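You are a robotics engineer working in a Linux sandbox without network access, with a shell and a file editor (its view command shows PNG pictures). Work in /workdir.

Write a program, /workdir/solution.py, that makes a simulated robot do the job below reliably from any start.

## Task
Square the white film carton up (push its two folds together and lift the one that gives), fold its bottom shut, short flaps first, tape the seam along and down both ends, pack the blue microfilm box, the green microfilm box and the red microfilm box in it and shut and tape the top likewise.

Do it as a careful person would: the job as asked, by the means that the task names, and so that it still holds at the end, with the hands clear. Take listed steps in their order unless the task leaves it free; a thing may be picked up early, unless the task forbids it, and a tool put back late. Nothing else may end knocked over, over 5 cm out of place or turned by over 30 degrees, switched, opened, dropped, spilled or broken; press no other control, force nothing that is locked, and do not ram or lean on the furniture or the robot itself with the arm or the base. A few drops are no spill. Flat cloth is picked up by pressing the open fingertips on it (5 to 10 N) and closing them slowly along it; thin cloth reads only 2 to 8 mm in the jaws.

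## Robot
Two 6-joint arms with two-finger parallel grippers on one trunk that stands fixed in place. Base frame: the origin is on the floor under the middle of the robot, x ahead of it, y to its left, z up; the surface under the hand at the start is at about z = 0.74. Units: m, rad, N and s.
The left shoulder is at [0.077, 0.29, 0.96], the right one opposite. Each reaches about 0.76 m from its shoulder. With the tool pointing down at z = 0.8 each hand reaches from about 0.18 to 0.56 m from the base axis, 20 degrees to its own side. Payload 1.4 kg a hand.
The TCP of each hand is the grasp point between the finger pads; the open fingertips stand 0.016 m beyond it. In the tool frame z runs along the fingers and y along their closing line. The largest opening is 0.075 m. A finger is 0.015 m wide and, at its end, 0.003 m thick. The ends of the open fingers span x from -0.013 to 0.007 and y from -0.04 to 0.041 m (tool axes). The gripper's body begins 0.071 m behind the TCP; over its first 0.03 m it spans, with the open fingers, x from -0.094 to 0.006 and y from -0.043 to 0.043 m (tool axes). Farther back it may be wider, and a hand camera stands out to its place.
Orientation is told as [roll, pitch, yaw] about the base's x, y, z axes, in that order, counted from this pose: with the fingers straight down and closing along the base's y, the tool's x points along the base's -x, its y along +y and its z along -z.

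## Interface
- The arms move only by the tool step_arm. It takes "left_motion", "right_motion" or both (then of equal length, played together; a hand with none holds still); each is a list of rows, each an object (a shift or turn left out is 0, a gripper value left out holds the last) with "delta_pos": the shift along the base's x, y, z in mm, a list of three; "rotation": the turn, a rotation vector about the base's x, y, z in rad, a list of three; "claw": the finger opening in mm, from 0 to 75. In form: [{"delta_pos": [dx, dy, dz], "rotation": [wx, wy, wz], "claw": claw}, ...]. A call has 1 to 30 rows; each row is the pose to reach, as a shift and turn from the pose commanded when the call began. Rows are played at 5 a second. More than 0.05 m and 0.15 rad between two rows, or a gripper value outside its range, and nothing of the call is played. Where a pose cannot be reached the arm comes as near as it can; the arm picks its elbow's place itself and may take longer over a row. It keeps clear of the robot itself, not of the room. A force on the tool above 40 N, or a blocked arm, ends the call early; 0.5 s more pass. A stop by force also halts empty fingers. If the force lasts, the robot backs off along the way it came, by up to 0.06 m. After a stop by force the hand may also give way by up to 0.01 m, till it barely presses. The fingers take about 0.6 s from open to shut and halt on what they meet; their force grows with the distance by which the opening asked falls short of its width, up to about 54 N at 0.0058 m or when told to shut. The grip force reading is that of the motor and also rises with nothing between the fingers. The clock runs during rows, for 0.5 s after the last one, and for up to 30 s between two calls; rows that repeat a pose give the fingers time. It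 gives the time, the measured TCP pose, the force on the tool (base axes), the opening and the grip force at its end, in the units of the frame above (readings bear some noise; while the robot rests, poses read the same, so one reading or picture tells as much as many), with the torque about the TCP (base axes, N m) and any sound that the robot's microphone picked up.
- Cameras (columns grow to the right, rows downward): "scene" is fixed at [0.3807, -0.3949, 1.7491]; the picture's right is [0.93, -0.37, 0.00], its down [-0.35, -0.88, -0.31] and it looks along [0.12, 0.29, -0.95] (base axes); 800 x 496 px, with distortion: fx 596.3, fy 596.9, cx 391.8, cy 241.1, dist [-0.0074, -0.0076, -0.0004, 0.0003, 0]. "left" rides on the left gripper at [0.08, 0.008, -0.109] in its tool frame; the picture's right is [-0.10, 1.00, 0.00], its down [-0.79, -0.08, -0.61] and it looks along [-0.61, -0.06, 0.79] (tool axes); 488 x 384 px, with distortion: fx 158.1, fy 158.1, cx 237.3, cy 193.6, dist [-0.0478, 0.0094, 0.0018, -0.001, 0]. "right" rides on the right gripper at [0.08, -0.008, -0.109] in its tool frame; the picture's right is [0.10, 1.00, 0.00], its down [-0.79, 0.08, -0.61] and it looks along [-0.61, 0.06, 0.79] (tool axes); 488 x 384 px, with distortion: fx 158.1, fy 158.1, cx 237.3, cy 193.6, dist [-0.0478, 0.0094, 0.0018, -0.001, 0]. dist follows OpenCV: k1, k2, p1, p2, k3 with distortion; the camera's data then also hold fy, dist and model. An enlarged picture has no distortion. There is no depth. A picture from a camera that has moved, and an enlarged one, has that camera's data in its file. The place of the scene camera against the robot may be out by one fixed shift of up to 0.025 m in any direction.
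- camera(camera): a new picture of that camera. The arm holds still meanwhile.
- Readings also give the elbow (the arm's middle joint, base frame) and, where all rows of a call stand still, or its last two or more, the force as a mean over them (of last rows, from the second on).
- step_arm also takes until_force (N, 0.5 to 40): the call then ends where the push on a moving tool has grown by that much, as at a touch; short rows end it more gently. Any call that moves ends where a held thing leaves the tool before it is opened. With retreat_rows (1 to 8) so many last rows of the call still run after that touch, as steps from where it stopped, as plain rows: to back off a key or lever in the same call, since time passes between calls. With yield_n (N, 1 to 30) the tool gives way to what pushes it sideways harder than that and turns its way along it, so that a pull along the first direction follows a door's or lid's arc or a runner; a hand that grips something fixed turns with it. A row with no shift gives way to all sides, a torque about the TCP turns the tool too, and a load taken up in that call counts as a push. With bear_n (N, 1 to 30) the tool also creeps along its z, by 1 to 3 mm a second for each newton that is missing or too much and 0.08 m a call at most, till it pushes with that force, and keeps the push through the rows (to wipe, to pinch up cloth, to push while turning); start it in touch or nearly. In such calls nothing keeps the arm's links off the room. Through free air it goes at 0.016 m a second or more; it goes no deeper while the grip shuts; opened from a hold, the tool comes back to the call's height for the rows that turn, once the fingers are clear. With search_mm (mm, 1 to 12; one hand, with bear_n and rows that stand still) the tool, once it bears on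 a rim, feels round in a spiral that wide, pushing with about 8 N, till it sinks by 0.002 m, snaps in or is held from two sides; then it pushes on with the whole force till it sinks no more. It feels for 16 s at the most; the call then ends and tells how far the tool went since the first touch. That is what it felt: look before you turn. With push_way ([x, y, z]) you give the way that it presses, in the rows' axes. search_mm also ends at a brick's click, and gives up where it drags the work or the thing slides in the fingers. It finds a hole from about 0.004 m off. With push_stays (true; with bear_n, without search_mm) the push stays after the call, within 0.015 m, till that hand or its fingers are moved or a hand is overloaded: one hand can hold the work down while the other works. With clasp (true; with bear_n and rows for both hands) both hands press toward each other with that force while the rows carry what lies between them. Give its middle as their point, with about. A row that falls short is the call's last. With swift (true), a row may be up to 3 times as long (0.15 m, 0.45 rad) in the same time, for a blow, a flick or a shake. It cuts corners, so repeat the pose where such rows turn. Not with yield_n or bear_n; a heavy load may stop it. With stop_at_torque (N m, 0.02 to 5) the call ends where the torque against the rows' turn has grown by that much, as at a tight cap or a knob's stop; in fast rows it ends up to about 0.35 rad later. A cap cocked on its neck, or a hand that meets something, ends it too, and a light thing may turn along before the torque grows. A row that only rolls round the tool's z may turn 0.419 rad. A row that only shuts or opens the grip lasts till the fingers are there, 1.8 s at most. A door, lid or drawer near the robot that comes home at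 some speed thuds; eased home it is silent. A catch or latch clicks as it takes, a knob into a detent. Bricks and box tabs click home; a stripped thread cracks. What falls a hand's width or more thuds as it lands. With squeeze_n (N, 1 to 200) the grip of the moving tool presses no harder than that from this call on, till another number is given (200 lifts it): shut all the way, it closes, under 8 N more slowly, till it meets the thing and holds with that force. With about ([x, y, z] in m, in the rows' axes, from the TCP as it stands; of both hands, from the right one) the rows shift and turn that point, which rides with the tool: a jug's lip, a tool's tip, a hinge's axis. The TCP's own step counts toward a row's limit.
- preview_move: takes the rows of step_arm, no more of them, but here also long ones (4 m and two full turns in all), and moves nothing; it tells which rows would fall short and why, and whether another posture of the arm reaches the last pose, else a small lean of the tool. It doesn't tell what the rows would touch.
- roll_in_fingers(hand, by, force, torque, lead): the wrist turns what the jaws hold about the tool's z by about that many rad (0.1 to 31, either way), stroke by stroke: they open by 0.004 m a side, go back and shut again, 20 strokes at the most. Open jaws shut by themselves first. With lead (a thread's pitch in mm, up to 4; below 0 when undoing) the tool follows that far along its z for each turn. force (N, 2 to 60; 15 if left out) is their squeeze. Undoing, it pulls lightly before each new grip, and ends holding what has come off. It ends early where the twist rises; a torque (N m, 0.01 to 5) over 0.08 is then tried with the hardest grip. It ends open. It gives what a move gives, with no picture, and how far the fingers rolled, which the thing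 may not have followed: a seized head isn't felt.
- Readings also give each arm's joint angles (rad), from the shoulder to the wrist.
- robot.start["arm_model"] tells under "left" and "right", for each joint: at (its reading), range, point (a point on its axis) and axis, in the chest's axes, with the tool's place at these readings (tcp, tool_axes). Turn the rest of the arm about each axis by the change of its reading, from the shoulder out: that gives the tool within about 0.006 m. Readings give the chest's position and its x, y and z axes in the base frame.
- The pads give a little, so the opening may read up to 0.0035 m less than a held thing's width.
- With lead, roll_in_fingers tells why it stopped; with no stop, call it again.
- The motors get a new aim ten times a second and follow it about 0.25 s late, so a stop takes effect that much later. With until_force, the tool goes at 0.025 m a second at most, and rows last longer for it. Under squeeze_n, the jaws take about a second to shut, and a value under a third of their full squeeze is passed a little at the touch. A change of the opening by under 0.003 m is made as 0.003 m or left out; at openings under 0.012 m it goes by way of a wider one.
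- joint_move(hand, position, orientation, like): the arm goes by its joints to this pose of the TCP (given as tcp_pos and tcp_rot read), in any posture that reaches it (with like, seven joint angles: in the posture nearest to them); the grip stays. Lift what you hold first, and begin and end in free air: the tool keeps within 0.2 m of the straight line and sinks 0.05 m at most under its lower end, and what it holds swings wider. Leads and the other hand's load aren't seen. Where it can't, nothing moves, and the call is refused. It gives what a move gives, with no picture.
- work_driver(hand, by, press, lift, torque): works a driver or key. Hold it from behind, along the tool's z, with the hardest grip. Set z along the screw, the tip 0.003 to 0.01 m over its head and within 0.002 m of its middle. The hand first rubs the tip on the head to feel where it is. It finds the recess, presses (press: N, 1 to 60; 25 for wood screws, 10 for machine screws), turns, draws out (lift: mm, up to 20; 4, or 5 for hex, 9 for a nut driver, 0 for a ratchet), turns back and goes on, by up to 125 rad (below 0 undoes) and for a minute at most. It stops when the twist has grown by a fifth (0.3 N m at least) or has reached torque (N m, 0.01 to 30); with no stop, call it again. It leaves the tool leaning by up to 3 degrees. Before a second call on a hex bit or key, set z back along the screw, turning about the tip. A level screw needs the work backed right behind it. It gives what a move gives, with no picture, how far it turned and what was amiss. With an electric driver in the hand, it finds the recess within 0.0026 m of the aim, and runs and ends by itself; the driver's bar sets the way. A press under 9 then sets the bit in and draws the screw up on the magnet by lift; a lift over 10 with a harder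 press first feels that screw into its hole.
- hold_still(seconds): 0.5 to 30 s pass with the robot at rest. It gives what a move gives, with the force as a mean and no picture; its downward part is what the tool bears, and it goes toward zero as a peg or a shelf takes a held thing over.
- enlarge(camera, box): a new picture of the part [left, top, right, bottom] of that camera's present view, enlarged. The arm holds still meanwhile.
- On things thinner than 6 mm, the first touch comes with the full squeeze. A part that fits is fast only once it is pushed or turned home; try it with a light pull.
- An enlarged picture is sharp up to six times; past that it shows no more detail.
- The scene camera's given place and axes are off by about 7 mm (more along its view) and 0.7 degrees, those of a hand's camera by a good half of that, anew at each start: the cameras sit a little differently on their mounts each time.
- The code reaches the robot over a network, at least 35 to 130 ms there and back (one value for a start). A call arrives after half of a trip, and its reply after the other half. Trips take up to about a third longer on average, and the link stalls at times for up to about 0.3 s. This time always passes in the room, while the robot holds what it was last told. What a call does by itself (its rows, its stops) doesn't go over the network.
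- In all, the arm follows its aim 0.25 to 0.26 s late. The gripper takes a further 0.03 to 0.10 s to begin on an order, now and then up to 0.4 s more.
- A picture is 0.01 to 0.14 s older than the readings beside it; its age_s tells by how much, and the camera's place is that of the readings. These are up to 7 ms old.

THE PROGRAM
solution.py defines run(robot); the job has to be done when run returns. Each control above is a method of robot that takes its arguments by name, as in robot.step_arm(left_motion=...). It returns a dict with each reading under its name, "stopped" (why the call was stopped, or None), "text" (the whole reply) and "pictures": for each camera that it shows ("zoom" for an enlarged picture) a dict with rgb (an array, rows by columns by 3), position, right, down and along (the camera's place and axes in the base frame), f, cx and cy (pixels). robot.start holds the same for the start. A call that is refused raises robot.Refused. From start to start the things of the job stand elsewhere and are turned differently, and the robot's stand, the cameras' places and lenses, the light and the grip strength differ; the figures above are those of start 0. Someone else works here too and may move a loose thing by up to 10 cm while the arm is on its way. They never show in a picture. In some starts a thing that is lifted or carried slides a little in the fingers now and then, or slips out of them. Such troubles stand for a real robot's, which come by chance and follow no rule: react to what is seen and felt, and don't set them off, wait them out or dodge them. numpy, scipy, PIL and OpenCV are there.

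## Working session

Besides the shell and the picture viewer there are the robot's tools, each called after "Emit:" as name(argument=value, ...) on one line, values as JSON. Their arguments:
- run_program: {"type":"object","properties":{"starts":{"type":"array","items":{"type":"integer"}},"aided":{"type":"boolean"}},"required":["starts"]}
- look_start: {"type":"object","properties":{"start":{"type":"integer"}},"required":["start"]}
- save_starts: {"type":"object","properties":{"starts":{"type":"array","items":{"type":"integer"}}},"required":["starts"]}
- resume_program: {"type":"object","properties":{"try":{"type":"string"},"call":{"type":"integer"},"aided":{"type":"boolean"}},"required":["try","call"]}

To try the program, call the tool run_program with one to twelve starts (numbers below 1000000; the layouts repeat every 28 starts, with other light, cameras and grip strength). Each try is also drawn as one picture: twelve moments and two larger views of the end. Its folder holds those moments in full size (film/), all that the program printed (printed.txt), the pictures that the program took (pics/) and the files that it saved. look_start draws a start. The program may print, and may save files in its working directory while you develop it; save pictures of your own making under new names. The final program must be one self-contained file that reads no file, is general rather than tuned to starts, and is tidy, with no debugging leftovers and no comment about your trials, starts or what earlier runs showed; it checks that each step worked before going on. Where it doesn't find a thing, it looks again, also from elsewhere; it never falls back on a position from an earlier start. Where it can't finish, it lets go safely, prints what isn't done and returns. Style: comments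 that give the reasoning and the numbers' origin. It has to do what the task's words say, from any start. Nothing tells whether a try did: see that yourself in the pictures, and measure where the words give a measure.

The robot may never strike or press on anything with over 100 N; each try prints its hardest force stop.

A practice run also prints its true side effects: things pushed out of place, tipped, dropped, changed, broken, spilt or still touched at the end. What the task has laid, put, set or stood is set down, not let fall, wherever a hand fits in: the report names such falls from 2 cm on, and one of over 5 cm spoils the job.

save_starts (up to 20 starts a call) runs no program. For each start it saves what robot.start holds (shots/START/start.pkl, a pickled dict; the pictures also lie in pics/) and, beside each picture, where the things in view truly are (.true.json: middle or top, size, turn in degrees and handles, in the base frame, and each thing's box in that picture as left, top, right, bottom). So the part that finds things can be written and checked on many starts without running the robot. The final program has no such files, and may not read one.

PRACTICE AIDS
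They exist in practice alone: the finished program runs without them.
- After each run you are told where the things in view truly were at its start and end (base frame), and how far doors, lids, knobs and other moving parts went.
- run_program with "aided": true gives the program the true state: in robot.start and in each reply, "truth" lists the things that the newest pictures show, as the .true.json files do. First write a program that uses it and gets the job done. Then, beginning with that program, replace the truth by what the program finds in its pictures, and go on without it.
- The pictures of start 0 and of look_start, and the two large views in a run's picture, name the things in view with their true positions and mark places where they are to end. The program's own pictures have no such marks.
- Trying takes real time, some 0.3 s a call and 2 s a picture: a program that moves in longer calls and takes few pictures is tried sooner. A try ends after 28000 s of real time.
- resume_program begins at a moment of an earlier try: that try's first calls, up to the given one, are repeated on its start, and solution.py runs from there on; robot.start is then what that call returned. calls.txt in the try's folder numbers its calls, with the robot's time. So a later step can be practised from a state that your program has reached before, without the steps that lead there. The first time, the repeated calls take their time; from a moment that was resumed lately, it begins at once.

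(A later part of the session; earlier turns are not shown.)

```bash
cd /workdir && cat p/50_carry.py && cat p/40_eyes.py
```

```text
# ---------------------------------------------------------------- taking and setting down

HOVER = 0.065                              # from here the hand's camera shows the whole thing between the fingers
# Grips in the order of preference. Far things are only reached with a leaning or tilted hand.
GUN_GRIPS = [gun_grip(flip, x, lean, side + tilt) for x in (-0.07, -0.055, -0.1, -0.125) for tilt in (0, 15, -15, 30, -30)
             for lean in (0, 15, -15, 30, -30, 45) for flip in (-1, 1) for side in (0, 180)]
GUN_GRIPS = [grip for grip in GUN_GRIPS if Room({"head": HEAD}).gaps(moved_balls(grip, gripper_balls(JAWS_OPEN)))[0] > 0.003]
TAPING_GRIP = gun_grip(1, -0.05)           # near the roll, so that the roller's lever on the wrist is short
TURNING_GRIP = -0.125                      # so near the handle's end that this swings through between the fingers
TURNING_PLACE = flat_pose(0.55, -0.49, rad(155), TABLE + GUN_HALF[2])      # of that grip; the best for the arm's joints
# For packing, the hand is straight and set toward the camera's side, which must pass outside the near flap.
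PACKING_GRIPS = [box_grip(flip, 0.018 * flip, 0, tilt) for tilt in (0, 12, -12) for flip in (1, -1)]
BOX_GRIPS = [box_grip(flip, x, lean, tilt, 0.02) for tilt in (0, 10, -10, 20, -20, 30, -30, 40, -40)
             for lean in (0, 20, -20, 40, -40, 60, -60) for x in (0, -0.022, 0.022) for flip in (1, -1)]


def settled(grip):
    """Jaws that shut askew on a light thing turn it square to them."""
    return pose(grip[:3, 3], axes(grip[:3, 2] * [1, 0, 1], grip[:3, 0]))


class Carrier(Eyes):
    """Takes loose things and sets them down."""

    def __init__(self, robot):
        super().__init__(robot)
        self.held = {}                     # hand: name, grip and where the thing was taken from
        self.home = {}                     # where each thing was first taken from

    def fits(self, name, T, grip, room, least=0.012):
        """Whether the open hand can come down to this grip on the thing at T, and lift it."""
        poses = [T @ grip, backed(T @ grip, HOVER), raised(T @ grip, 0.035)]
        return self.clearance(KINDS[name].hand, poses, gripper_balls(JAWS_OPEN), room, 0.08) > least

    def take(self, name, choose):
        """Grip a thing as choose(pose) says and lift it a little. The hand's camera has the last word on
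        where it is, as it may have been moved while the arm was on its way."""
        kind = KINDS[name]
        hand = kind.hand
        for _ in range(6):
            if name not in self.loose:
                self.find(name)
            before = self.loose[name]
            grip = choose(before)
            self.travel(hand, backed(before @ grip, HOVER), JAWS_OPEN, margin=0.02)
            seen = self.spot(name, hand, before)
            log("    take", name, xy_yaw(before), seen is not None and xy_yaw(seen))  #D
            if seen is None:
                del self.loose[name]
                continue
            shift, turn = apart(before, seen)
            if shift > 0.035 or turn > rad(20):
                self.loose[name] = seen
                continue
            T = self.loose[name] = between(before, seen, 0.9 if name == "gun" else 0.6)
            if not all(self.arm[hand].ik(P) is not None for P in (T @ grip, raised(T @ grip, 0.034))):
                continue
            self.move(hand, [backed(T @ grip, HOVER - 0.015), T @ grip], step=0.012, turn=0.06, rest=1)
            self.jaws(hand, 0.0, squeeze_n=kind.squeeze)
            self.wait(0.5)
            log("    width", self.width(hand))  #D
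            if not -0.006 < self.width(hand) - kind.width < 0.016:
                self.jaws(hand, JAWS_OPEN)
                self.move(hand, backed(T @ grip, HOVER), step=0.02)
                continue
            self.held[hand] = name, settled(grip), self.loose.pop(name)
            self.home.setdefault(name, T)
            self.carry(hand, settled(grip), kind.balls, kind.weight, kind.middle)
            self.move(hand, self.pushing(hand, raised(T @ grip, 0.03)), step=0.01, rest=2)
            self.check_grip(hand)
            return
        raise Failed("the %s could not be gripped" % kind.title)

    def check_grip(self, hand):
        kind = KINDS[self.held[hand][0]]
        if self.width(hand) < kind.width - 0.008:
            raise Failed("the %s has slipped out of the fingers" % kind.title)

    def set_down(self, hand, T):
        """Stand what the hand holds at T. It aims 3 mm low, so that the thing rests before the jaws open."""
        name, grip, _ = self.held[hand]
        self.travel(hand, raised(T @ grip, 0.03), margin=0.02, step=0.03)
        self.check_grip(hand)
        self.move(hand, self.pushing(hand, raised(T @ grip, -0.003)), step=0.008, rest=2)
        self.release(hand)
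        self.move(hand, T @ grip, JAWS_OPEN, rest=3)
        self.loose[name] = T
        self.move(hand, backed(T @ grip, HOVER), step=0.02)
        seen = self.spot(name, hand, T)
        log("    set", name, xy_yaw(T), seen is not None and xy_yaw(seen))  #D
        if seen is None or apart(seen, T)[0] > 0.025 or apart(seen, T)[1] > rad(15):
            self.find(name)

    def release(self, hand):
        del self.held[hand]
        self.carry(hand)

    def shift(self, name, grips, places, stops=()):
        """Move a thing to the first of the places to which a grip can bring it, else to the first such stop."""
        chosen = []

        def choose(T):
            chosen[:] = (self.plan_shift(name, T, grips, [places], 0.012)
                         or self.plan_shift(name, T, grips, [places] + [[stop] for stop in stops], 0.003))
            if not chosen:
                raise Failed("no grip reaches the " + KINDS[name].title)
            return chosen[0]

        self.take(name, choose)
        self.set_down(KINDS[name].hand, chosen[1])

    def plan_shift(self, name, T, grips, choices, least):
        """A grip, and a place from the first of these lists that has one within that grip's reach."""
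        room = self.room([name])
        grips = [grip for grip in grips if self.fits(name, T, grip, room, least)]
        return next(((grip, place) for places in choices for grip in grips for place in places
                     if self.fits(name, place, settled(grip), room, least)), ())

    def free(self, name, places, gap):
        """Those of the places at which the thing keeps this gap to all others."""
        room = self.room([name, "table", "stand"])
        return [T for T in places if room.gaps(moved_balls(T, KINDS[name].balls)).min() > gap]

    def bring_gun(self, places):
        """Lay the gun at one of these places. After a fall it may lie any way round, and the wrist can't
        turn it right round at once; then it is laid down in between."""
        for _ in range(7):
            if "gun" not in self.loose:
                self.find("gun")
            T = self.loose["gun"]
            side = UPSIDE_DOWN if T[2, 2] < 0 else np.eye(4)
            goals = [TURNING_PLACE @ side @ pose([-TURNING_GRIP, -HANDLE_Y, 0])] if T[2, 2] < 0 else places
            if not any(close_to(T, goal, 0.022, 10) for goal in goals):
                stops = [flat_pose(0.46, -0.53, yaw_of(goals[0]) + rad(turn), T[2, 3]) @ side
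                         for turn in (0, 40, -40, 80, -80, 120, -120, 160, -160)]
                self.shift("gun", GUN_GRIPS, goals, [S for S in self.free("gun", stops, 0.015) if not close_to(S, T, 0.03, 20)])
            elif goals is places:
                return
            else:
                self.turn_gun_over()
        raise Failed("the tape gun does not stay where it is laid")

    def turn_gun_over(self):
        """Raise the handle till the gun hangs from it, swing the roller past the vertical, and lay the gun
        down on its other side. All the while it pivots between the pads."""
        tilt = 180 * (self.loose["gun"][2, 2] < 0)
        self.take("gun", lambda T: gun_grip(1, TURNING_GRIP, -22, tilt))
        _, grip, T = self.held["right"]
        plane = flat_pose(*app(T, (TURNING_GRIP, HANDLE_Y, 0))[:2], yaw_of(T), T[2, 3])
        length = GUN_HALF[0] - TURNING_GRIP

        def tool(along, up, lean):
            return backed(plane @ pose([along, 0, up], rot(EY, -rad(lean)) @ axes(-EZ, EX)), -0.008)

        self.carry("right")
        # Held with 15 N it hangs within 10 degrees of the vertical; the full grip bears it 35 degrees out.
        self.move("right", tool(0, length, -40), 0.0, step=0.012, rest=3, squeeze_n=15)
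        self.view(); self.view("right")  #D
        self.jaws("right", 0.0, squeeze_n=200)
        self.move("right", tool(0, length, -75), turn=0.05, rest=2)
        self.view(); self.view("right")  #D
        self.check_grip("right")
        self.move("right", [tool(0.8 * length * (math.sin(a) - math.sin(rad(25))),
                                 length * math.cos(a) - GUN_HALF[2] * (1 - math.sin(a)), np.interp(a, rad([25, 90]), [-75, -15]))
                            for a in rad(np.linspace(25, 90, 8))], step=0.01, turn=0.05, rest=2)
        self.release("right")
        self.jaws("right", JAWS_OPEN)
        self.move("right", backed(self.aim["right"], HOVER), step=0.02)
        self.find("gun")


# ---------------------------------------------------------------- finding things

LABEL = block(pose(EZ * BOX[2]), (0.042, 0.0135, 0))
# For either side on which the gun may lie: its pose, and the shape and colours of what shows of its head.
GUN_SIDES = [(np.eye(4), drum(ROLL, ROLL_R, 0.024), ["orange", "red"]),
             (UPSIDE_DOWN, np.array([(x, y, -0.027) for x, y in ((0.146, -0.055), (0.07, 0.02), (-0.04, 0.02), (-0.04, -0.036))]),
              ["white"])]
LEAFLET = {"sheet": (pose([-0.02, 0, 0.1325], rot(EY, rad(30))), (0.002, 0.21, 0.153)),
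           "foot": (pose([0, 0, 0.001]), (0.0965, 0.21, 0.001))}
WORK_AREA = np.array([(x, y, TABLE + 0.03) for x in np.linspace(0.25, 0.65, 5) for y in np.linspace(-0.5, 0.35, 8)])
HAND_EYE, HAND_SIGHT = (0.08, 0, -0.109), (-0.61, 0, 0.79)     # a hand's camera in the tool frame
LEAFLET_PARTS = [block(*plate) for plate in LEAFLET.values()]


def carton_parts(carton):
    return [block(*plate) for plate in carton.plates().values()]


def turned(x, y, z, count, period):
    return [flat_pose(x, y, period * k / count, z) for k in range(count)]


def spot_box(view, colour, level=TABLE):
    """The pose of the upright box of this colour, or None. It has a white label on its top and on each
    large face. Glare can take the colour out of the top, so the labels count most."""
    def labels(T):
        facing = np.sign(np.dot(view.T[:3, 3] - T[:3, 3], T[:3, 1]))
        return [app(T, LABEL), block(T @ pose([0, facing * BOX[1], 0.008]), (0.041, 0, 0.026))]

    own, white = view.colour[colour], view.colour["white"]
    _, numbers, stats, _ = cv2.connectedComponentsWithStats(white.astype(np.uint8), connectivity=4)
    best, found = 0.25, None
    for patch in patches(grown(grown(own, 4), -4), 40)[:3]:
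        spots = [view.on_level(patch.mean(0), level + height)[:2] for height in (BOX[2], 2 * BOX[2])]
        if not (0.1 < spots[0][0] < 0.9 and -0.3 < spots[0][1] < 0.8):      # farther right lies the red gun
            continue
        # A label is white amid the colour, or a small patch of white beside it; carton and floor are large.
        guesses = [T for spot in spots for T in turned(*spot, level + BOX[2], 6, np.pi)]
        hull, size = view.fill(patch), view.area(block(guesses[0], BOX))
        label = white & (hull | (stats[numbers, cv2.CC_STAT_AREA] < size) & grown(hull, int(size ** 0.5 / 2)))
        body = (1.5 * own - 0.5 * view.colour["table"] - 0.3 * white).astype(np.float32)
        T = fit_pose(view, [(body, placed([block(np.eye(4), BOX)])),
                            (np.where(label, 1.5, -1.0).astype(np.float32) - body, labels)], guesses, 4)
        top, whole = view.cover([app(T, LABEL)]), view.cover([block(T, BOX)])
        if top.sum() > 50 and grown(whole, 3)[patch[:, 1], patch[:, 0]].mean() > 0.7:
            quality = white[top].mean() - white[grown(top, 3) & ~grown(top, 1)].mean()
            quality *= min(1.0, own[whole].mean() / 0.15)
            if quality > best:
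                best, found = quality, T
    return found


def spot_gun(view, others, near=None):
    """The pose of the tape gun, or None. Its red handle may stick out over the table's edge. At the end of
    that shows the roll with its red hub or, if the gun is upside down, a grey plate."""
    colour, hidden, grip = view.colour, view.cover(others), block(*HANDLE)
    handle = (colour["red"].astype(np.float32) - (colour["table"] | colour["white"] & ~view.open)) * ~hidden
    spots = [view.on_level(patch, TABLE + 0.04).mean(0)[:2] for patch in patches(grown(handle > 0, -1), 60)]
    spots = [p for p in spots if 0.05 < p[0] < 0.95 and -1.0 < p[1] < 0.5][:3]
    # A gun that is looked for must show as a whole. One that is known to be near may be seen from too close.
    (best, unseen), found = (0.45, 0.0) if near is None else (0.3, 0.4), None
    for side, head, colours in GUN_SIDES:
        guesses = [T @ side @ pose(-part) for p in spots for part in (ROLL, grip.mean(0))
                   for T in turned(*p, TABLE + GUN_HALF[2], 16, 2 * np.pi)]
        votes = view.votes(colours, hidden)
        guesses.sort(key=lambda T: -view.total(votes, [app(T, head)]) - 2 * view.total(handle, [app(T, grip)]))
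        if near is not None:
            guesses = [T for T in [near] + guesses if close_to(T, near, 0.2, 45) and T[2, 2] * side[2, 2] > 0]
        if not guesses:
            continue
        terms = [(votes, placed([app(side, head)])), (2 * handle, placed([app(side, grip)]))]
        T = fit_pose(view, terms, guesses[:12], 4) @ side
        shares = view.share(votes, app(T, head), unseen), view.share(handle, app(T, grip), unseen)
        log("      side", side[2, 2], np.round(shares, 2), xy_yaw(T))  #D
        if min(shares) > best:
            best, found = min(shares), T
    return found


def sight_gaps(eye, points, balls):
    """By how much the line of sight from each point to the eye passes the nearest ball."""
    way = (eye - points) / np.linalg.norm(eye - points, axis=1, keepdims=True)
    d = balls[None, :, :3] - points[:, None]
    along = np.maximum((d * way[:, None]).sum(2, keepdims=True), 0)
    return (np.linalg.norm(d - along * way[:, None], axis=2) - balls[:, 3]).min(1)


class Eyes(Hands):
    """Where the things are, and the looking that keeps this up to date."""

    def __init__(self, robot):
        super().__init__(robot)
        self.eye = np.array(robot.start["pictures"]["scene"]["position"])
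        # From each camera's given pose to its true one; for a hand's camera in the tool frame.
        self.fix = {camera: np.eye(4) for camera in ("scene", *HANDS)}
        self.front = self.left_edge = 0.38     # till measured: what the table covers in any case
        self.calibrated = False
        self.carton = self.leaflet = None
        self.maybe = []                    # other shapes that the carton may have, until the next look
        self.loose = {}                    # poses of the gun and of the boxes, by colour, while on the table

    def things(self):
        """Everything known to be on the table, as boxes."""
        things = {"%s %d" % (name, i): (T @ at, half) for name, T in self.loose.items()
                  for i, (at, half) in enumerate(KINDS[name].blocks)}
        if self.leaflet is not None:
            things.update({"leaflet " + name: (self.leaflet @ T, half) for name, (T, half) in LEAFLET.items()})
        if self.carton is not None:
            things.update({"carton " + name: plate for name, plate in self.carton.plates().items()})
        return things

    def obstacles(self):
        fixed = {"table": (pose([0.7, 0, TABLE - 0.05]), (0.54, 1, 0.05)),
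                 "stand": (pose([0, 0, TABLE - 0.05]), (0.2, 0.7, 0.05)),
                 "shoulders": (pose([0, 0, 0.8]), (0.145, 0.7, 0.045)),      # as far as the robot keeps clear of them
                 "trunk": (pose([-0.1, 0, 1.0]), (0.1, 0.1, 0.8))}
        if not self.calibrated:            # nothing is well located yet: keep above the boxes' height and near
            fixed["unknown"] = (pose([0.7, 0, TABLE]), (0.54, 1, 2 * BOX[2] + 0.005))
            fixed["beyond"] = (pose([0.85, 0, TABLE]), (0.25, 1, 0.3))
        return {**fixed, **self.things()}

    def arm_balls(self):
        return np.vstack([self.arm[h].balls(self.joints(h), self.shape(h)) for h in HANDS])

    def view(self, camera="scene"):
        picture = self.robot.camera(camera=camera)["pictures"][camera]
        fix = self.fix[camera] if camera == "scene" else self.at(camera) @ self.fix[camera] @ inv(self.read(camera))
        return View(picture, fix, self.bare)

    def spot(self, name, camera, near=None):
        """The pose of a loose thing in a new picture, or None. A box is the same turned round, so it is told
        as near to `near`."""
        view = self.view(camera)
        if name == "gun":
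            return spot_gun(view, [block(*box) for key, box in self.things().items() if not key.startswith(name)], near)
        T = spot_box(view, name)
        if T is not None and near is not None and np.dot(T[:3, 0], near[:3, 0]) < 0:
            return T @ flat_pose(0, 0, np.pi)
        return T

    def bare(self, view):
        on_table = (view.x > self.front + 0.02) & (view.x < 0.85) & (view.y < self.left_edge - 0.02) & (view.y > -0.7)
        return on_table & ~view.cover([block(*box) for box in self.things().values()])

    def carton_votes(self, view):
        """Votes for card, leaving out the arms and the other things. The arms' white covers are wider than
        the balls that stand for them, so white near an arm doesn't count."""
        others = view.cover([block(*box) for name, box in self.things().items() if not name.startswith("carton")])
        arms = self.arm_balls()
        return view.votes(["white", "orange"], grown(others, 3) | view.cover_balls(arms, 0.008), grown(others, 12)
                          | view.cover_balls(arms[arms[:, 3] >= 0.04], 0.04) | view.cover_balls(arms, 0.018))

    def step_aside(self, points=WORK_AREA):
        """Swing each free arm to where it hides the fewest of the points from the scene camera."""
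        for hand in [h for h in HANDS if h not in self.pressing]:
            def hiding(q):
                return (sight_gaps(self.eye, points, self.arm[hand].balls(q, self.shape(hand))) < 0.025).mean()

            places = [pose(self.arm[hand].point[0] * [1, 1, 0], rot(EZ, SIDE[hand] * rad(heading)))
                      @ pose([0.24, 0, 1.02], rot(EY, -rad(12)) @ DOWN) for heading in (45, 70, 100)]
            shares = [hiding(self.arm[hand].ik(T)) for T in places]
            if hiding(self.joints(hand)) > min(shares) + 0.05:
                self.travel(hand, places[int(np.argmin(shares))])

    def postures(self, hand, empty, count=8):
        """Postures as unlike each other as can be, in which the scene camera sees the fingertips against
        a plain background, and the hand's camera looks down on as much of the carton's outline as it can."""
        plain = cv2.blur((empty.colour["table"] | empty.colour["white"] & empty.open).astype(np.float32), (41, 41))
        outline = app(self.carton.place @ pose(-WIDE * EY), [p * SHEET for p in np.mgrid[-1:2, -1:2, :1].T[0].reshape(-1, 3)])
        arm, room, body, dice, found = self.arm[hand], self.room(), gripper_balls(0.0), np.random.default_rng(0), []
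        for _ in range(4000):
            tip = dice.uniform([0.3, -0.15, 0.88], [0.56, 0.35, 1.0]) * [1, SIDE[hand], 1]
            heading, lean, roll = rad(dice.uniform([-120, 15, -180], [120, 85, 180]))
            T = tip_pose(tip, rot(EZ, heading) @ rot(EY, -lean) @ DOWN @ rot(EZ, roll))
            u, v = np.clip(empty.px(tip), 0, np.array(empty.shape[::-1]) - 1).astype(int)
            if plain[v, u] < 0.95 or abs(np.dot(unit(tip - self.eye), T[:3, 2])) > 0.77 or arm.slack(T) < 0.1:
                continue
            balls = arm.balls(arm.ik(T), body)
            hiding = arm.balls(arm.ik(T), body[body[:, 2] < -0.04])
            if room.gaps(balls).min() > 0.025 and sight_gaps(self.eye, tip[None], hiding)[0] > 0.025:
                rays = outline - app(T, HAND_EYE)
                rays /= np.linalg.norm(rays, axis=1, keepdims=True)
                seen = (rays @ T[:3, :3] @ HAND_SIGHT > 0.64) & (rays[:, 2] < -0.45)
                found.append((seen.sum(), arm.ik(T)))
        found = [q for _, q in sorted(found, key=lambda item: -item[0])[:max(3 * count, len(found) // 3)]]
        chosen = found[:1]
        while 0 < len(chosen) < min(count, len(found)):
            chosen.append(max(found, key=lambda q: np.linalg.norm((q - chosen) * [2, 1.5, 1.5, 1, 1, 0.7], axis=1).min()))
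        return [arm.fk(q) for q in sorted(chosen, key=lambda q: q[5])]

    def calibrate(self):
        """The joints' zeros are out by up to some degrees, which puts the fingertips as much as 15 mm from
        where they are read, and the scene camera is out by up to 30 mm. So these are measured first."""
        self.step_aside()
        self.read_table(self.view())
        empty = self.find_carton()
        sightings = Sightings(self.model, empty, self.carton.place)
        for hand in HANDS:
            self.withdraw(OTHER[hand])
            for T in self.postures(hand, empty):
                with suppress(Failed):         # a posture that can't be reached or shows nothing is left out
                    self.travel(hand, T, 0.0)
                    self.wait(0.5)
                    posture = hand, self.joints(hand), self.read(hand)
                    pixel = find_tips(self.view(), empty, self.read(hand))
                    if pixel is not None:
                        sightings.tips.append((posture, pixel))
                    sightings.add_outline(self.view(hand), posture)
        self.step_aside()
        self.check_carton()
        if len(sightings.tips) < 5:
            raise Failed("the scene camera does not show the fingertips")
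        solution = sightings.solve()
        dev_calibration(self, sightings, solution)  #D
        if np.median(np.linalg.norm(sightings.misfits(solution)[1], axis=1)) > 3:
            raise Failed("the cameras do not agree on where the fingertips are")
        self.fix["scene"], _, zeros, mounts = sightings.unpack(solution)
        for hand in HANDS:
            self.fix[hand] = mounts[hand]
            self.set_zeros(hand, zeros[hand])
        self.calibrated = True

    def read_table(self, view):
        """The table's edges, the flat carton and the leaflet: the near and the far one of two pale patches."""
        self.carton = self.leaflet = None
        outline = view.on_level(view.outline, TABLE)
        self.front, self.left_edge = min(outline[:, 0].min(), 0.38), max(outline[:, 1].max(), 0.38)
        votes = self.carton_votes(view)
        pale = [view.on_level(patch, TABLE)[:, :2] for patch in patches(grown(grown(votes > 0, 2), -7), 2500)]
        pale.sort(key=lambda patch: patch[:, 0].mean())
        if not pale:
            raise Failed("the carton is not in view")
        if len(pale) > 1:
            far = np.vstack(pale[1:])
            guesses = [flat_pose(far[:, 0].min() + 0.1, np.median(far[:, 1]) + dy, 0, TABLE) for dy in (-0.08, 0, 0.08)]
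            near = view.cover([np.c_[pale[0], np.full(len(pale[0]), TABLE)]])
            self.leaflet = fit_pose(view, [(votes * ~grown(near, 10), placed(LEAFLET_PARTS))], guesses)
        # Flat, the carton reaches from its lower long wall to the right, so its middle lies WIDE to that side.
        middle, (width, height), angle = cv2.minAreaRect(pale[0].astype(np.float32))
        yaw = wrap(rad(angle + 90 * (width > height)), np.pi)
        self.carton = Carton(flat_pose(*middle, yaw, TABLE) @ pose(EY * WIDE), square=FLAT)

    def fit_carton(self, view, shapes, wide=False):
        """Of these cartons, the one that fits the picture best when shifted and turned on the table."""
        votes = self.carton_votes(view)
        fitted = []
        for carton in shapes:
            parts = carton_parts(replace(carton, place=np.eye(4)))
            guesses = [carton.place @ flat_pose(0, 0, turn) for turn in ((0, -0.3, 0.3) if wide else (0,))]
            fitted.append(replace(carton, place=fit_pose(view, [(votes, placed(parts))], guesses)))
        best = max(fitted, key=lambda carton: view.total(votes, carton_parts(carton)))
        return best, view.match(votes, carton_parts(best))

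    def find_carton(self, enough=0.3):
        """Take a clear look at the carton, in which at least this share of its outline must show."""
        shapes = [self.carton, *self.maybe]
        for points in (np.vstack(carton_parts(shapes[0])), WORK_AREA):
            self.step_aside(points)
            view = self.view()
            carton, (borne_out, gainsaid) = self.fit_carton(view, shapes, True)
            log("    carton", xy_yaw(carton.place), carton.square, carton.standing, round(borne_out, 2), round(gainsaid, 2))  #D
            if borne_out > enough and gainsaid < 0.25:
                self.carton, self.maybe = carton, []
                return view
        raise Failed("the carton is not seen as it should be")

    def check_carton(self):
        """With the hands about to touch it, make sure that nobody has moved the carton meanwhile."""
        view = self.view()
        votes, fitted = self.carton_votes(view), self.fit_carton(view, [self.carton])[0]
        gain = view.total(votes, carton_parts(fitted)) - view.total(votes, carton_parts(self.carton))
        shift, turn = apart(fitted.place, self.carton.place)
        log("    check", round(shift, 3), round(turn, 3), round(gain))  #D
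        if (shift > 0.012 or turn > rad(4)) and gain > 600:      # pixels: 0.17 m of outline, 10 mm out
            raise Failed("the carton has moved")

    def find(self, name):
        """Look for a loose thing with the scene camera, then from above with a hand's."""
        hand = KINDS[name].hand
        self.loose.pop(name, None)
        for place in KINDS[name].lookouts:
            if place is None:
                self.step_aside()
            else:
                R = rot(EZ, SIDE[hand] * rad(20)) @ rot(EY, -rad(15)) @ axes(-EZ, -SIDE[hand] * EY)
                self.travel(hand, pose(place, R), JAWS_OPEN)
            T = self.spot(name, hand if place else "scene")
            if T is not None:
                self.loose[name] = T
                return
        raise Failed("the %s is not to be seen" % KINDS[name].title)

    def check_boxes(self, view):
        """Follow boxes that have been moved: those where the table now shows in their place."""
        for colour in COLOURS:
            if colour in self.loose:
                inside = grown(view.cover([block(self.loose[colour], BOX)]), -3)
                if (view.colour["table"] & inside).sum() > 0.3 * inside.sum():
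                    self.find(colour)
```

```bash
cd /workdir && cat dev.py dry.py mk.py d/spy.py
```

```text
import json,pickle,glob,os,sys,time,itertools
from PIL import Image
for f in sorted(glob.glob('/workdir/p/*.py')): exec(compile(open(f).read(),f,'exec'))
if os.path.exists('/workdir/v/a.jpg'): os.remove('/workdir/v/a.jpg')
np.set_printoptions(precision=3, suppress=True, linewidth=220)
def loadpic(path):
    path=path.replace('.png','')
    p=json.load(open(path+'.json')); p['rgb']=np.array(Image.open(path+'.png').convert('RGB')); return p
def start(s): return pickle.load(open(f'/workdir/shots/{s}/start.pkl','rb'))
def last(n=0): return sorted(glob.glob('/workdir/runs/*'),key=os.path.getmtime)[-1-n]
def mont(ims,out,cols=3,w=None,labels=None):
    ims=[np.array(Image.open(i).convert('RGB')) if isinstance(i,str) else i for i in ims]
    w=w or ims[0].shape[1]
    ims=[cv2.resize(i,(w,int(i.shape[0]*w/i.shape[1])),interpolation=cv2.INTER_AREA if w<i.shape[1] else cv2.INTER_CUBIC) for i in ims]
    h=max(i.shape[0] for i in ims); R=(len(ims)+cols-1)//cols
    W=np.zeros((R*h,cols*w,3),np.uint8)
    for k,i in enumerate(ims):
        if i.ndim==2: i=np.dstack([i]*3)
        i=i.copy()
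        if labels: cv2.putText(i,str(labels[k]),(3,14),0,0.5,(255,255,0),1)
        W[k//cols*h:k//cols*h+i.shape[0],k%cols*w:k%cols*w+w]=i
    Image.fromarray(W).save('/workdir/v/'+out,quality=90)
S6=start(6); A={h:Arm(S6,h) for h in HANDS}
def calls(d):
    """all logged calls of a run folder, pictures lazily attached as ['file']"""
    f=open(d+'/calls.pkl','rb'); L=[]
    try:
        while 1: L.append(pickle.load(f))
    except Exception: pass
    F=sorted([p for p in glob.glob(d+'/pics/*.png') if int(os.path.basename(p).split('_')[0])],key=lambda p:int(os.path.basename(p).split('_')[0]))
    C=[c for c in L if c['name'] in ('camera','enlarge')]
    for c,p in zip(C[::-1],F[::-1]): c['file']=p
    T={}; R={}
    for c in L:
        c['dir']=d; R={**R,**c['reply']}; c['reply']={**R,'truth':c['reply'].get('truth',[])}
        T=dict(T); T.update({t['name'].replace('white film ',''):t for t in c['reply'].get('truth',[])}); c['truth']=T
    return L
def tool(r,h): return pose(r[h+'_tcp_pos'],Rotation.from_euler('xyz',r[h+'_tcp_rot']).as_matrix()@DOWN)
def undist(p): return cv2.undistort(p['rgb'],np.array([[p['f'],0,p['cx']],[0,p.get('fy',p['f']),p['cy']],[0,0,1]]),np.array(p.get('dist',np.zeros(5)),float))
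def draw(im,v,parts,col=(255,255,0),k=1):
    for q in parts: cv2.polylines(im,[cv2.convexHull(np.int32(16*((np.clip(v.px(q),-2000,2000)+0.5)*k-0.5)))],True,col,1,cv2.LINE_AA,4)
    return im
PAL={'table':(60,110,160),'white':(255,255,255),'blue':(0,0,255),'green':(0,255,0),'red':(255,0,0),'orange':(255,160,0)}
def classes(v):
    im=np.zeros(v.shape+(3,),np.uint8)
    for n,c in PAL.items(): im[v.colour[n]]=c
    im[~v.open]//=2
    return im
def log(*a): print(*a)
def job_at(c,s=6):
    class R: pass
    r=R(); r.start=pickle.load(open(c['dir']+'/start.pk','rb')); b=Job(r); b.reply=c['reply']
    for k,v in pickle.loads(c['belief']).items(): setattr(b,k,Carton(**v[1]) if isinstance(v,tuple) and len(v)==2 and isinstance(v[0],str) and v[0]=='Carton' else v)
    if hasattr(b,'zeros'):
        for h in HANDS: b.arm[h].at=b.model[h].at-b.zeros[h]
    return b
def rundir(r): return sorted(glob.glob('/workdir/runs/%s*'%r))[0]
def pics(r,tag=''): return [c for c in calls(rundir(r)) if 'file' in c and tag in c['tag']]
def view_at(c):
    b=job_at(c); p=loadpic(c['file']); cam=c['file'].split('_')[-1][:-4]
    if not isinstance(b.fix,dict): return b,p,View(p,b.fix if cam=='scene' else np.eye(4),b.bare)
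    return b,p,View(p,b.fix[cam] if cam=='scene' else b.at(cam)@b.fix[cam]@inv(b.read(cam)),b.bare)
def overlay(c):
    b,p,v=view_at(c); im=undist(p)
    if b.carton is not None: draw(im,v,carton_parts(b.carton),(255,0,0))
    return im
def true_roller(c):
    b=job_at(c); T=c['truth']; t=T['red tape gun']; I=T['carton inside']; top=b.carton.top()
    C=flat_pose(*I['top'][:2],wrap(rad(I['yaw']+90),np.pi),top[2,3])
    G=b.at('right')@inv(TAPING_GRIP)
    x=unit(app(inv(G),t['centre'])-app(inv(G),t['handles'][0])); R=cv2.Rodrigues(np.cross(unit([0.0905,0.017,0]),x))[0]
    return dict(true=1e3*app(inv(C),t['centre']+G[:3,:3]@R@ROLLER),read=1e3*app(inv(top)@G,ROLLER),centre=1e3*app(inv(G),t['centre']),handle=1e3*app(inv(G),t['handles'][0]),carton=1e3*(inv(top)@C)[:2,3],yaw=np.degrees(yaw_of(inv(top)@C)))
# kinematic dry run with perfect perception: reach, clearance and planning for given layouts
exec(open('dev.py').read())
VERB=os.environ.get('V')
def log(*a):
    if VERB: print(*a)
class Refused(Exception): pass
class Fake:
    Refused=Refused
    def __init__(s,st):
        s.start=st; s.r={k:v for k,v in st.items() if k not in('pictures',)}; s.r.update(stopped=None,text=''); s.cmd={h:tool(st,h) for h in HANDS}; s.t=0; s.reset()
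    def reset(s): s.m={h:(99,None) for h in HANDS}; s.g={}; s.aa=9
    def dev_gun(s,*a): pass
    def camera(s,**k): pass
    def hold_still(s,seconds): s.t+=seconds; return s.r
    def step_arm(s,**k):
        j=s.job; room=j.room(); M={h:k[h+'_motion'] for h in HANDS if h+'_motion' in k}; base=dict(s.cmd); s.r=dict(s.r)
        for i in range(len(next(iter(M.values())))):
            s.t+=0.2
            for h,rows in M.items():
                w=rows[i]; T=pose(base[h][:3,3]+np.array(w['delta_pos'])/1e3,cv2.Rodrigues(np.array(w['rotation']))[0]@base[h][:3,:3])
                d,a=apart(T,s.cmd[h]); assert d<0.05 and a<0.15,(d,a)
                s.cmd[h]=T; q=A[h].ik(T,-0.5)
                if q is None: raise Failed('unreachable %s %s'%(h,T[:3,3]))
                mm=np.minimum(q-A[h].lo,A[h].hi-q); s.m[h]=min(s.m[h],(round(np.degrees(mm.min())),int(mm.argmin())+1))
                if 'claw' in w: s.r[h+'_width']=max(w['claw']/1e3,getattr(j,'_w',0) if 'squeeze_n' in k else 0)
                s.r[h+'_tcp_pos']=T[:3,3]; s.r[h+'_tcp_rot']=Rotation.from_matrix(T[:3,:3]@DOWN).as_euler('xyz'); s.r[h+'_joint angles']=np.insert(q,2,0)
                B=A[h].balls(q,gripper_balls(s.r[h+'_width'])); n=len(gripper_balls(0))
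                keep=np.r_[gripper_balls(0)[:,2]<-0.06,np.ones(len(B)-n,bool)]
                for nme,g in zip(room.names,room.gaps(B[keep])): key=h[0]+':'+nme.split()[0]; s.g[key]=min(s.g.get(key,9),g)
            Bs=[A[h].balls(np.array(s.r[h+'_joint angles'])[JOINTS],gripper_balls(0.02)) for h in HANDS]; s.aa=min(s.aa,ball_gap(*Bs))
        s.t+=0.5; s.r['heard']=''; return s.r
class Dry(Job):
    def view(s,camera='scene'): return s
    def calibrate(s): pass
    def spot(s,name,camera,near=None): return near
    def find_carton(s,enough=0):
        s.maybe=[]
        s.step_aside(np.vstack(carton_parts(s.carton))); return s
    def check_carton(s): pass
    def bear(s,hand,f): s.pressing.add(hand)
    def check_down(s,*a): pass
    def check_boxes(s,v): pass
    def survey(s): s.step_aside()
    def take(s,name,choose): s._w=KINDS[name].width; Job.take(s,name,choose); s._w=0
    def catch_up(s,e): pass
    def check_flaps(s,*h): pass
    def grip_flaps(s,*h): s.go(claw=dict.fromkeys(h,0.003))
    def pushing(s,hand,T,*a):
        P=Job.pushing(s,hand,T,*a); s.__dict__.setdefault('_c',[]).append((P,T)); s._c=s._c[-60:]; return P
    def at(s,hand):
        X=Job.at(s,hand)
        for P,T in s.__dict__.get('_c',[])[::-1]:
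            if np.allclose(P,X,atol=1e-6): return T
        return X
    colour={'orange':np.ones((9,9),bool)}
    def px(s,p): return np.zeros((3,2))
    def measure_gun(s,*a): return 0.0
def _feel(s,point,out,start=0.016):
    for l in (start,-0.01): s.lead(s.aim(point,out,l))
def _lay(s,points,out,total):
    if total==5: points=points[:4]
    if total==15: points=[p for p in points if p[0]<0.115]
    for p in points: s.lead(s.aim(p,out,0,ROLLER_FORCE))
    return points[-1] if total!=18 else points[5]
Taper.feel=_feel; Taper.lay=_lay
def dev_roller(s): return ''
def spot(view,name,near=None): return near
LAY=pickle.load(open(os.environ.get('L','layouts0.pkl'),'rb'))
def dry(n,first=0,last=99,quiet=False):
    L=LAY[n]; r=Fake(start(n)); j=Dry(r); r.job=j; j.calibrated=True; j.front,j.left_edge=float(os.environ.get('E',L['front'])),L['left']; j.leaflet=L['leaflet']; j.carton=Carton(L['carton'],square=FLAT); j.loose=dict(L['loose'])
    for k,(name,step) in enumerate(j.steps()):
        if k>last: break
        r.reset(); t=time.time(); err=''
        try: step()
        except Failed as e: err='FAILED '+str(e)
        g={k:round(v*1e3) for k,v in r.g.items() if v<0.012}
        if k>=first and (not quiet or err or g or min(m[0] for m in r.m.values())<3): print(n,k,name[:22],'t=%.0f cpu=%.1f'%(r.t,time.time()-t),*[r.m[h] for h in HANDS],'arms %.0f'%(r.aa*1e3),g,err)
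        if err: return j
    return j
if __name__=='__main__':
    for n in sys.argv[1].split(',') if sys.argv[1]!='all' else sorted(LAY): dry(int(n),*map(int,sys.argv[2:]),quiet=bool(os.environ.get('Q')))
# usage: mk.py [final] [files...]   dev build unless 'final'; RES="run step" resumes
import sys,glob,os,pickle,base64,zlib,py_compile
a=sys.argv[1:]; os.chdir('/workdir')
src=''.join(open(f).read() for f in sorted(glob.glob('p/*.py')))
if a[:1]==['final']:
    src=''.join(l for l in src.splitlines(True) if not l.rstrip().endswith('#D'))
else:
    src+=open('d/spy.py').read()
    res={}
    for item in filter(None,os.environ.get('RES','').split(';')):
        r,k=item.split(); d=glob.glob('runs/%s*'%r)[0]
        S=[]
        try:
            f=open(d+'/steps.pkl','rb')
            while 1: S.append(pickle.load(f))
        except (EOFError,OSError): pass
        if k[0]=='t':
            f=open(d+'/calls.pkl','rb'); C=[]
            try:
                while 1: C.append(pickle.load(f))
            except EOFError: pass
            for c in C: tt=c['t']=c['reply'].get('time_s') or tt
            c=min((c for c in C if c['belief']),key=lambda c:abs(c['t']-float(k[1:])))
            s=dict(step=-1,name=c['tag'],t=c['t'],snapshot=c['belief'],start=pickle.load(open(d+'/start.pk','rb')))
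        else: s=[s for s in S if s['step']==int(k)][0]
        calls=[l.split() for l in open(d+'/calls.txt')]
        n,t=max((int(c[0]),float(c[1])) for c in calls if c[0].isdigit() and float(c[1])<=s['t']+0.051 and c[3] in('step_arm','hold_still'))
        print('resume',os.path.basename(d),'call',n,s['name'],s['t'],t); res[t]=base64.b64encode(zlib.compress(pickle.dumps(s)))
    src+='\nRESUME = %r\nOPT = %s\n'%(res,os.environ.get('OPT','{}'))
    src+=''.join(open(f).read() for f in a or ['d/run.py'])
open('solution.py','w').write(src); py_compile.compile('solution.py',doraise=True)


# ================================================================ development harness (not part of the final file)
import builtins, pickle, base64, zlib, traceback, time as _time
np.set_printoptions(precision=3, suppress=True, linewidth=220)
_log = open('log.txt', 'w')
def log(*a): builtins.print(*a, file=_log, flush=True)
class Spy:
    def __init__(s, robot):
        s.r = robot; s.Refused = robot.Refused; s.start = robot.start; s.truth = {}; s.tag = ''; s.f = open('calls.pkl', 'wb'); s.job = None; s.t = robot.start['time_s']
        s.note('start', {}, robot.start)
        pickle.dump({**{k: v for k, v in robot.start.items() if k not in ('pictures', 'text', 'truth')}, 'pictures': {'scene': {'position': robot.start['pictures']['scene']['position']}}}, open('start.pk', 'wb'))
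    def note(s, name, kw, r):
        s.t = r.get('time_s', s.t)
        for t in r.get('truth', []): s.truth[t['name'].replace('white film ', '')] = t
        q = {k: v for k, v in r.items() if k not in ('pictures', 'text')}
        q['pictures'] = {c: {k: v for k, v in p.items() if k != 'rgb'} for c, p in r.get('pictures', {}).items()}
        b = s.job.snapshot() if s.job is not None and name in ('camera', 'enlarge') else None
        pickle.dump(dict(name=name, kw={k: v for k, v in kw.items() if 'motion' not in k}, t=s.t, reply=q, tag=s.tag, belief=b), s.f); s.f.flush()
        for l in r.get('text', '').split('\n'):
            if 'reach' in l or 'short' in l: log('      %.1f' % s.t, l[:400])
            if 'heard' in l: log('      %.1f' % s.t, l[:100])
        if r.get('stopped'): log('      %.1f STOP' % s.t, r['stopped'][:150])
    def dev_gun(s, G, top):
        t = s.truth.get('red tape gun')
        if t: log('    gun true-believed', app(inv(top), t['centre']) - app(inv(top), G[:3, 3]), t)
    def __getattr__(s, name):
        def f(**kw):
            r = getattr(s.r, name)(**kw); s.note(name, kw, r); return r
        return f
def snapshot(job):
    def plain(v): return ('Carton', vars(v).copy()) if isinstance(v, Carton) else v
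    return pickle.dumps({k: plain(v) for k, v in vars(job).items() if k not in ('robot', 'arm', 'model', 'reply', 'maybe') and not k.startswith('_')} | {'zeros': {h: job.model[h].at - job.arm[h].at for h in HANDS}})
def restore(job, blob):
    for k, v in pickle.loads(blob).items(): setattr(job, k, Carton(**v[1]) if isinstance(v, tuple) and len(v) == 2 and isinstance(v[0], str) and v[0] == 'Carton' else v)
    for h in HANDS: job.arm[h].at = job.model[h].at - job.zeros[h]
    del job.zeros
    if getattr(job, 'gun_home', None) is not None: job.home['gun'] = job.gun_home
Hands.snapshot = snapshot
def dev_roller(g):
    r = g.hands.robot
    if not OPT.get('true'): return ''
    r.camera(camera='scene'); T = r.truth; t = T['red tape gun']; I = T['carton inside']
    C = flat_pose(*I['top'][:2], wrap(rad(I['yaw'] + 90), np.pi), g.top[2, 3])
    G = g.hands.at('right') @ inv(TAPING_GRIP)
    x = unit(app(inv(G), t['centre']) - app(inv(G), t['handles'][0])); h = unit([0.0905, 0.017, 0])
    R = cv2.Rodrigues(np.cross(h, x))[0]
    return 'TRUE %s carton %s %.0f' % ((1e3 * app(inv(C), t['centre'] + G[:3, :3] @ R @ ROLLER)).round(), (1e3 * (inv(g.top) @ C)[:2, 3]).round(), np.degrees(yaw_of(inv(g.top) @ C)))
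def dev_calibration(job, S, x):
    fix, sheet, z, m = S.unpack(x); o, t = S.misfits(x); eye = S.scene.T[:3, 3]
    log('    eye', (1e3 * (app(fix, eye) - eye)).round(), np.degrees(rotvec(fix[:3, :3])).round(1), 'rim', round(np.median(np.abs(np.concatenate(o))), 2), sum((np.abs(a) < 1.5).sum() for a in o))
    for h in HANDS: log('    ', h, np.degrees(z[h]).round(1), (1e3 * m[h][:3, 3]).round(), 'tips', [round(float(np.hypot(*a)), 1) for (at, _), a in zip(S.tips, t) if at[0] == h])
```

```bash
cd /workdir && cat p/20_hands.py | sed -n 1,216p
```

```text
# ---------------------------------------------------------------- moving

ARM_GAP = 0.03                             # the robot refuses to bring its arms much nearer to each other
NO_BALLS = np.zeros((0, 4))
LONGEST_ROW = 0.048, 0.145                 # m and rad, just within what the robot accepts


def rows_along(ways, step, turn):
    """Rows, each a pose for every hand, that lead them together through their lists of poses."""
    rows = []
    for k in range(min(map(len, ways.values())) - 1):
        n = max(1, math.ceil(max(max(np.divide(apart(w[k], w[k + 1]), (step, turn))) for w in ways.values())))
        rows += [{h: between(w[k], w[k + 1], (i + 1) / n) for h, w in ways.items()} for i in range(n)]
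    return rows


class Hands:
    """Both arms: what they were last told, where they are, and moves along lines or round obstacles."""

    def __init__(self, robot):
        self.robot = robot
        self.reply = robot.start
        # The robot's own model of each arm gives poses as they are read and told. Ours gives them as they
        # truly are, once the zeros of its joints are known; all but `read` and `told` goes by ours.
        self.model = {h: Arm(robot.start, h) for h in HANDS}
        self.arm = {h: Arm(robot.start, h) for h in HANDS}
        self.told = {h: self.read(h) for h in HANDS}
        self.aim = dict(self.told)
        self.load = {h: NO_BALLS for h in HANDS}               # balls of what is carried, in the tool frame
        self.weight = {h: [] for h in HANDS}                   # and its weight as a load
        self.pressing = set()                                  # hands that stay where they bear on something
        self.heard = ""                                        # the sounds during the last move

    def obstacles(self):
        return {}

    def read(self, hand):
        turn = Rotation.from_euler("xyz", self.reply[hand + "_tcp_rot"]).as_matrix()
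        return pose(self.reply[hand + "_tcp_pos"], turn @ DOWN)

    def at(self, hand):
        q = self.joints(hand)
        return self.arm[hand].fk(q) @ inv(self.model[hand].fk(q)) @ self.read(hand)

    def as_read(self, hand, T):
        q = self.arm[hand].ik(T, -1.0)
        if q is None:
            raise Failed("a pose is out of reach")
        return self.model[hand].fk(q)

    def set_zeros(self, hand, zeros):
        self.arm[hand].at = self.model[hand].at - zeros
        self.aim[hand] = self.at(hand)

    def joints(self, hand):
        return np.array(self.reply[hand + "_joint angles"])[JOINTS]

    def width(self, hand):
        return self.reply[hand + "_width"]

    def shape(self, hand, opening=None):
        return np.vstack([gripper_balls(self.width(hand) if opening is None else opening), self.load[hand]])

    def carry(self, hand, grip=None, balls=NO_BALLS, weight=0.0, middle=(0, 0, 0)):
        """Note what a hand holds; grip is the tool's pose in the thing's frame."""
        back = np.eye(4) if grip is None else inv(grip)
        self.load[hand] = moved_balls(back, balls)
        self.weight[hand] = [(app(back, middle), -weight * EZ)]

    def pushing(self, hand, T, force=(0, 0, 0), at=TIP):
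        """The aim with which the tool rests at T, bears what it carries and pushes with this force."""
        return self.arm[hand].against(T, self.weight[hand] + [(at, -np.asarray(force, float))])

    def wait(self, seconds):
        self.reply = self.robot.hold_still(seconds=seconds)

    def go(self, left=None, right=None, step=0.03, turn=0.1, claw=None, rest=0, **options):
        """Straight moves through one pose or a list of them for each hand, by step and turn a row, with
        `rest` still rows at the end. claw gives openings in m."""
        claw = claw or {}
        goals = {h: T if isinstance(T, list) else [T] for h, T in zip(HANDS, (left, right)) if T is not None}
        ways = {h: [self.told[h]] + [self.as_read(h, T) for T in goals[h]] for h in goals}
        count = max([len(w) for w in ways.values()] + [2])
        ways.update({h: [self.told[h]] * count for h in claw if h not in ways})
        rows = rows_along(ways, step, turn)
        rows += rows[-1:] * rest
        self.heard = ""
        try:
            while rows := rows[self.play(rows[:30], claw, options):]:
                rows[:1] = rows_along({h: [self.told[h], rows[0][h]] for h in ways}, *LONGEST_ROW)
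        except Failed:
            self.aim.update({h: self.at(h) for h in goals})
            raise
        self.aim.update({h: goals[h][-1] for h in goals})

    def play(self, rows, claw, options):
        """One call of the robot; returns how many of the rows are done with."""
        told, read = dict(self.told), {h: self.read(h) for h in HANDS}
        motion = {h + "_motion": [{"delta_pos": (1e3 * (row[h][:3, 3] - told[h][:3, 3])).tolist(),
                                   "rotation": rotvec(row[h][:3, :3] @ told[h][:3, :3].T).tolist(),
                                   **({"claw": 1e3 * claw[h]} if h in claw else {})} for row in rows]
                  for h in rows[0]}
        self.reply = self.robot.step_arm(**motion, **options)
        self.heard += str(self.reply.get("heard", ""))
        if why := self.reply["stopped"]:
            # The robot counts on from where both tools were at the stop, so a resting hand has let up, too.
            self.told = {**read, **{h: self.read(h) for h in rows[0]}}
            for h in HANDS:
                if h not in rows[0] and apart(read[h], told[h])[0] > 0.003:
                    self.play(rows_along({h: [read[h], told[h]]}, 0.008, 0.05), {}, {})
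            if "left the tool" not in why or any(len(self.load[h]) for h in rows[0]):
                raise Failed("a move was cut short: " + why.split(";")[0])
            # A flap sliding off an empty hand counts as a lost load, too; that move simply goes on.
            return int(re.search(r"row (\d+)", why).group(1)) - 1
        # A row that falls short is the call's last, and the robot counts on from as far as it got.
        short = re.findall(r"(\w+) hand out of reach.*?row (\d+).*?short by ([\d.]+) m and ([\d.]+)", self.reply["text"])
        done = min([int(row) for _, row, _, _ in short] + [len(rows)])
        self.told.update(rows[done - 1])
        for h, _, *lack in short:
            before, lack = ([told] + rows)[done - 1][h], np.array(lack, float)
            share = np.dot(lack, (17, 1)) / (np.dot(apart(before, self.told[h]), (17, 1)) + 1e-6)  # told in mm and degrees
            self.told[h] = between(self.told[h], before, min(share, 1.0))
        if any(float(shift) > 0.006 or float(turn) > 0.04 for _, _, shift, turn in short):
            raise Failed("the %s arm does not get where it should" % short[0][0])
        return done

    def move(self, hand, poses, claw=None, **options):
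        self.go(**{hand: poses}, claw=None if claw is None else {hand: claw}, **options)

    def jaws(self, hand, opening, **options):
        self.go(claw={hand: opening}, rest=2, **options)

    def bear(self, hand, force):
        """Push with this force, and no other, from where the tool is, and stay there."""
        self.move(hand, self.pushing(hand, self.at(hand), force), step=0.008, rest=1)
        self.pressing.add(hand)

    def let_up(self, hand):
        self.pressing.discard(hand)
        self.move(hand, self.at(hand), step=0.008, rest=1)
        self.move(hand, raised(self.aim[hand], 0.04), step=0.01)

    def catch_up(self, ends):
        """Soft arms trail what friction holds back, so add what these hands still lack of their ends."""
        for _ in range(3):
            self.go(**{h: moved(self.aim[h], (T - self.at(h))[:3, 3] * [1, 1, 0]) for h, T in ends.items()},
                    step=0.006, rest=2)

    def room(self, ignore=()):
        return Room({name: box for name, box in self.obstacles().items() if not name.startswith(tuple(ignore))})

    def clearance(self, hand, poses, shape, room, margin=0.06):
        """The least gap to the obstacles over these poses; -1 if one of them is out of reach."""
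        joints = []
        for T in poses:
            joints.append(self.arm[hand].ik(T, margin))
            if joints[-1] is None:
                return -1.0
        return min(room.gaps(self.arm[hand].balls(q, shape)).min() for q in joints)

    def gap(self, hand, name, T=None):
        """How near the hand and its load are to the obstacles of this name."""
        room = Room({key: box for key, box in self.obstacles().items() if key.startswith(name)})
        return room.gaps(moved_balls(self.at(hand) if T is None else T, self.shape(hand))).min()

    def back_off(self, hand):
        """Draw the hand back along its fingers, upward or aside, whichever way is the most open."""
        T = self.at(hand)
        ways = [[moved(T, way * d) for d in (0.012, 0.025, 0.04, 0.055)]
                for way in (-T[:3, 2], EZ, unit(EZ - T[:3, 2] * 1.01), SIDE[hand] * EY, -EX)]
        ways = [way for way in ways if self.arm[hand].slack(way[-1]) > 0.03] or ways[:1]
        way = max(ways, key=lambda way: sum(self.gap(hand, "", T) for T in way))
        self.move(hand, self.pushing(hand, way[-1]), step=0.012)

    def withdraw(self, hand, claw=None):
        self.travel(hand, pose([0.3, SIDE[hand] * 0.4, 1.0], rot(EY, -rad(15)) @ DOWN), claw)
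        # Free and empty, a hand rests within 4 mm of what it is told; any more is left over from a stop.
        if not len(self.load[hand]) and np.greater(apart(self.told[hand], self.read(hand)), (0.005, 0.025)).any():
            self.told[hand], self.aim[hand] = self.read(hand), self.at(hand)

    def travel(self, hand, goal, claw=None, ignore=(), margin=0.025, step=0.04):
        """Bring one hand to a pose, round the obstacles and the other arm."""
        arm, other = self.arm[hand], OTHER[hand]
        goal = self.pushing(hand, goal)
        start, end = arm.ik(self.aim[hand], -0.01), arm.ik(goal, 0.0)
        if end is None:
            raise Failed("a pose is out of the %s arm's reach" % hand)
        start = self.joints(hand) if start is None else start
        room = self.room(ignore)
        shape = self.shape(hand) if claw is None else np.vstack([self.shape(hand), gripper_balls(claw)])
        fellow = self.arm[other].balls(self.joints(other), self.shape(other))[::2]

        def gaps(q):
            balls = arm.balls(q, shape)
            return np.append(room.gaps(balls), ball_gap(balls[::2], fellow) - ARM_GAP)

        # What is nearer than the margin at either end may be passed as near as that, but only near that end.
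        ends = [(q, np.minimum(gaps(q), margin) - 0.003) for q in (start, end)]
        if ends[1][1].min() < -0.015:
            log("    goal", dict(zip(room.names + ["arm"], gaps(end).round(3))))  #D
            raise Failed("the %s arm has no room at its goal" % hand)

        def free(q):
            need = np.min([least + 0.06 * np.abs(q - there).max() for there, least in ends], axis=0)
            return np.all(gaps(q) > np.minimum(need, np.maximum(ends[0][1], ends[1][1])))

        way = find_way(start, end, free, np.maximum(arm.lo + 0.05, [-1.6, -1, 0.4, -2, 0, -3]), arm.hi - 0.05)
        if way is None:
            raise Failed("no free way for the %s arm" % hand)
        poses = []
        for a, b in zip(way, way[1:]):
            n = int(max(np.abs(b - a).max() / 0.09, apart(arm.fk(a), arm.fk(b))[0] / (0.8 * step))) + 1
            poses += [arm.fk(a + (b - a) * (i + 1) / n) for i in range(n)] + [arm.fk(b)]
        self.move(hand, poses[:-1], claw, step=step + 0.008, turn=LONGEST_ROW[1])
```

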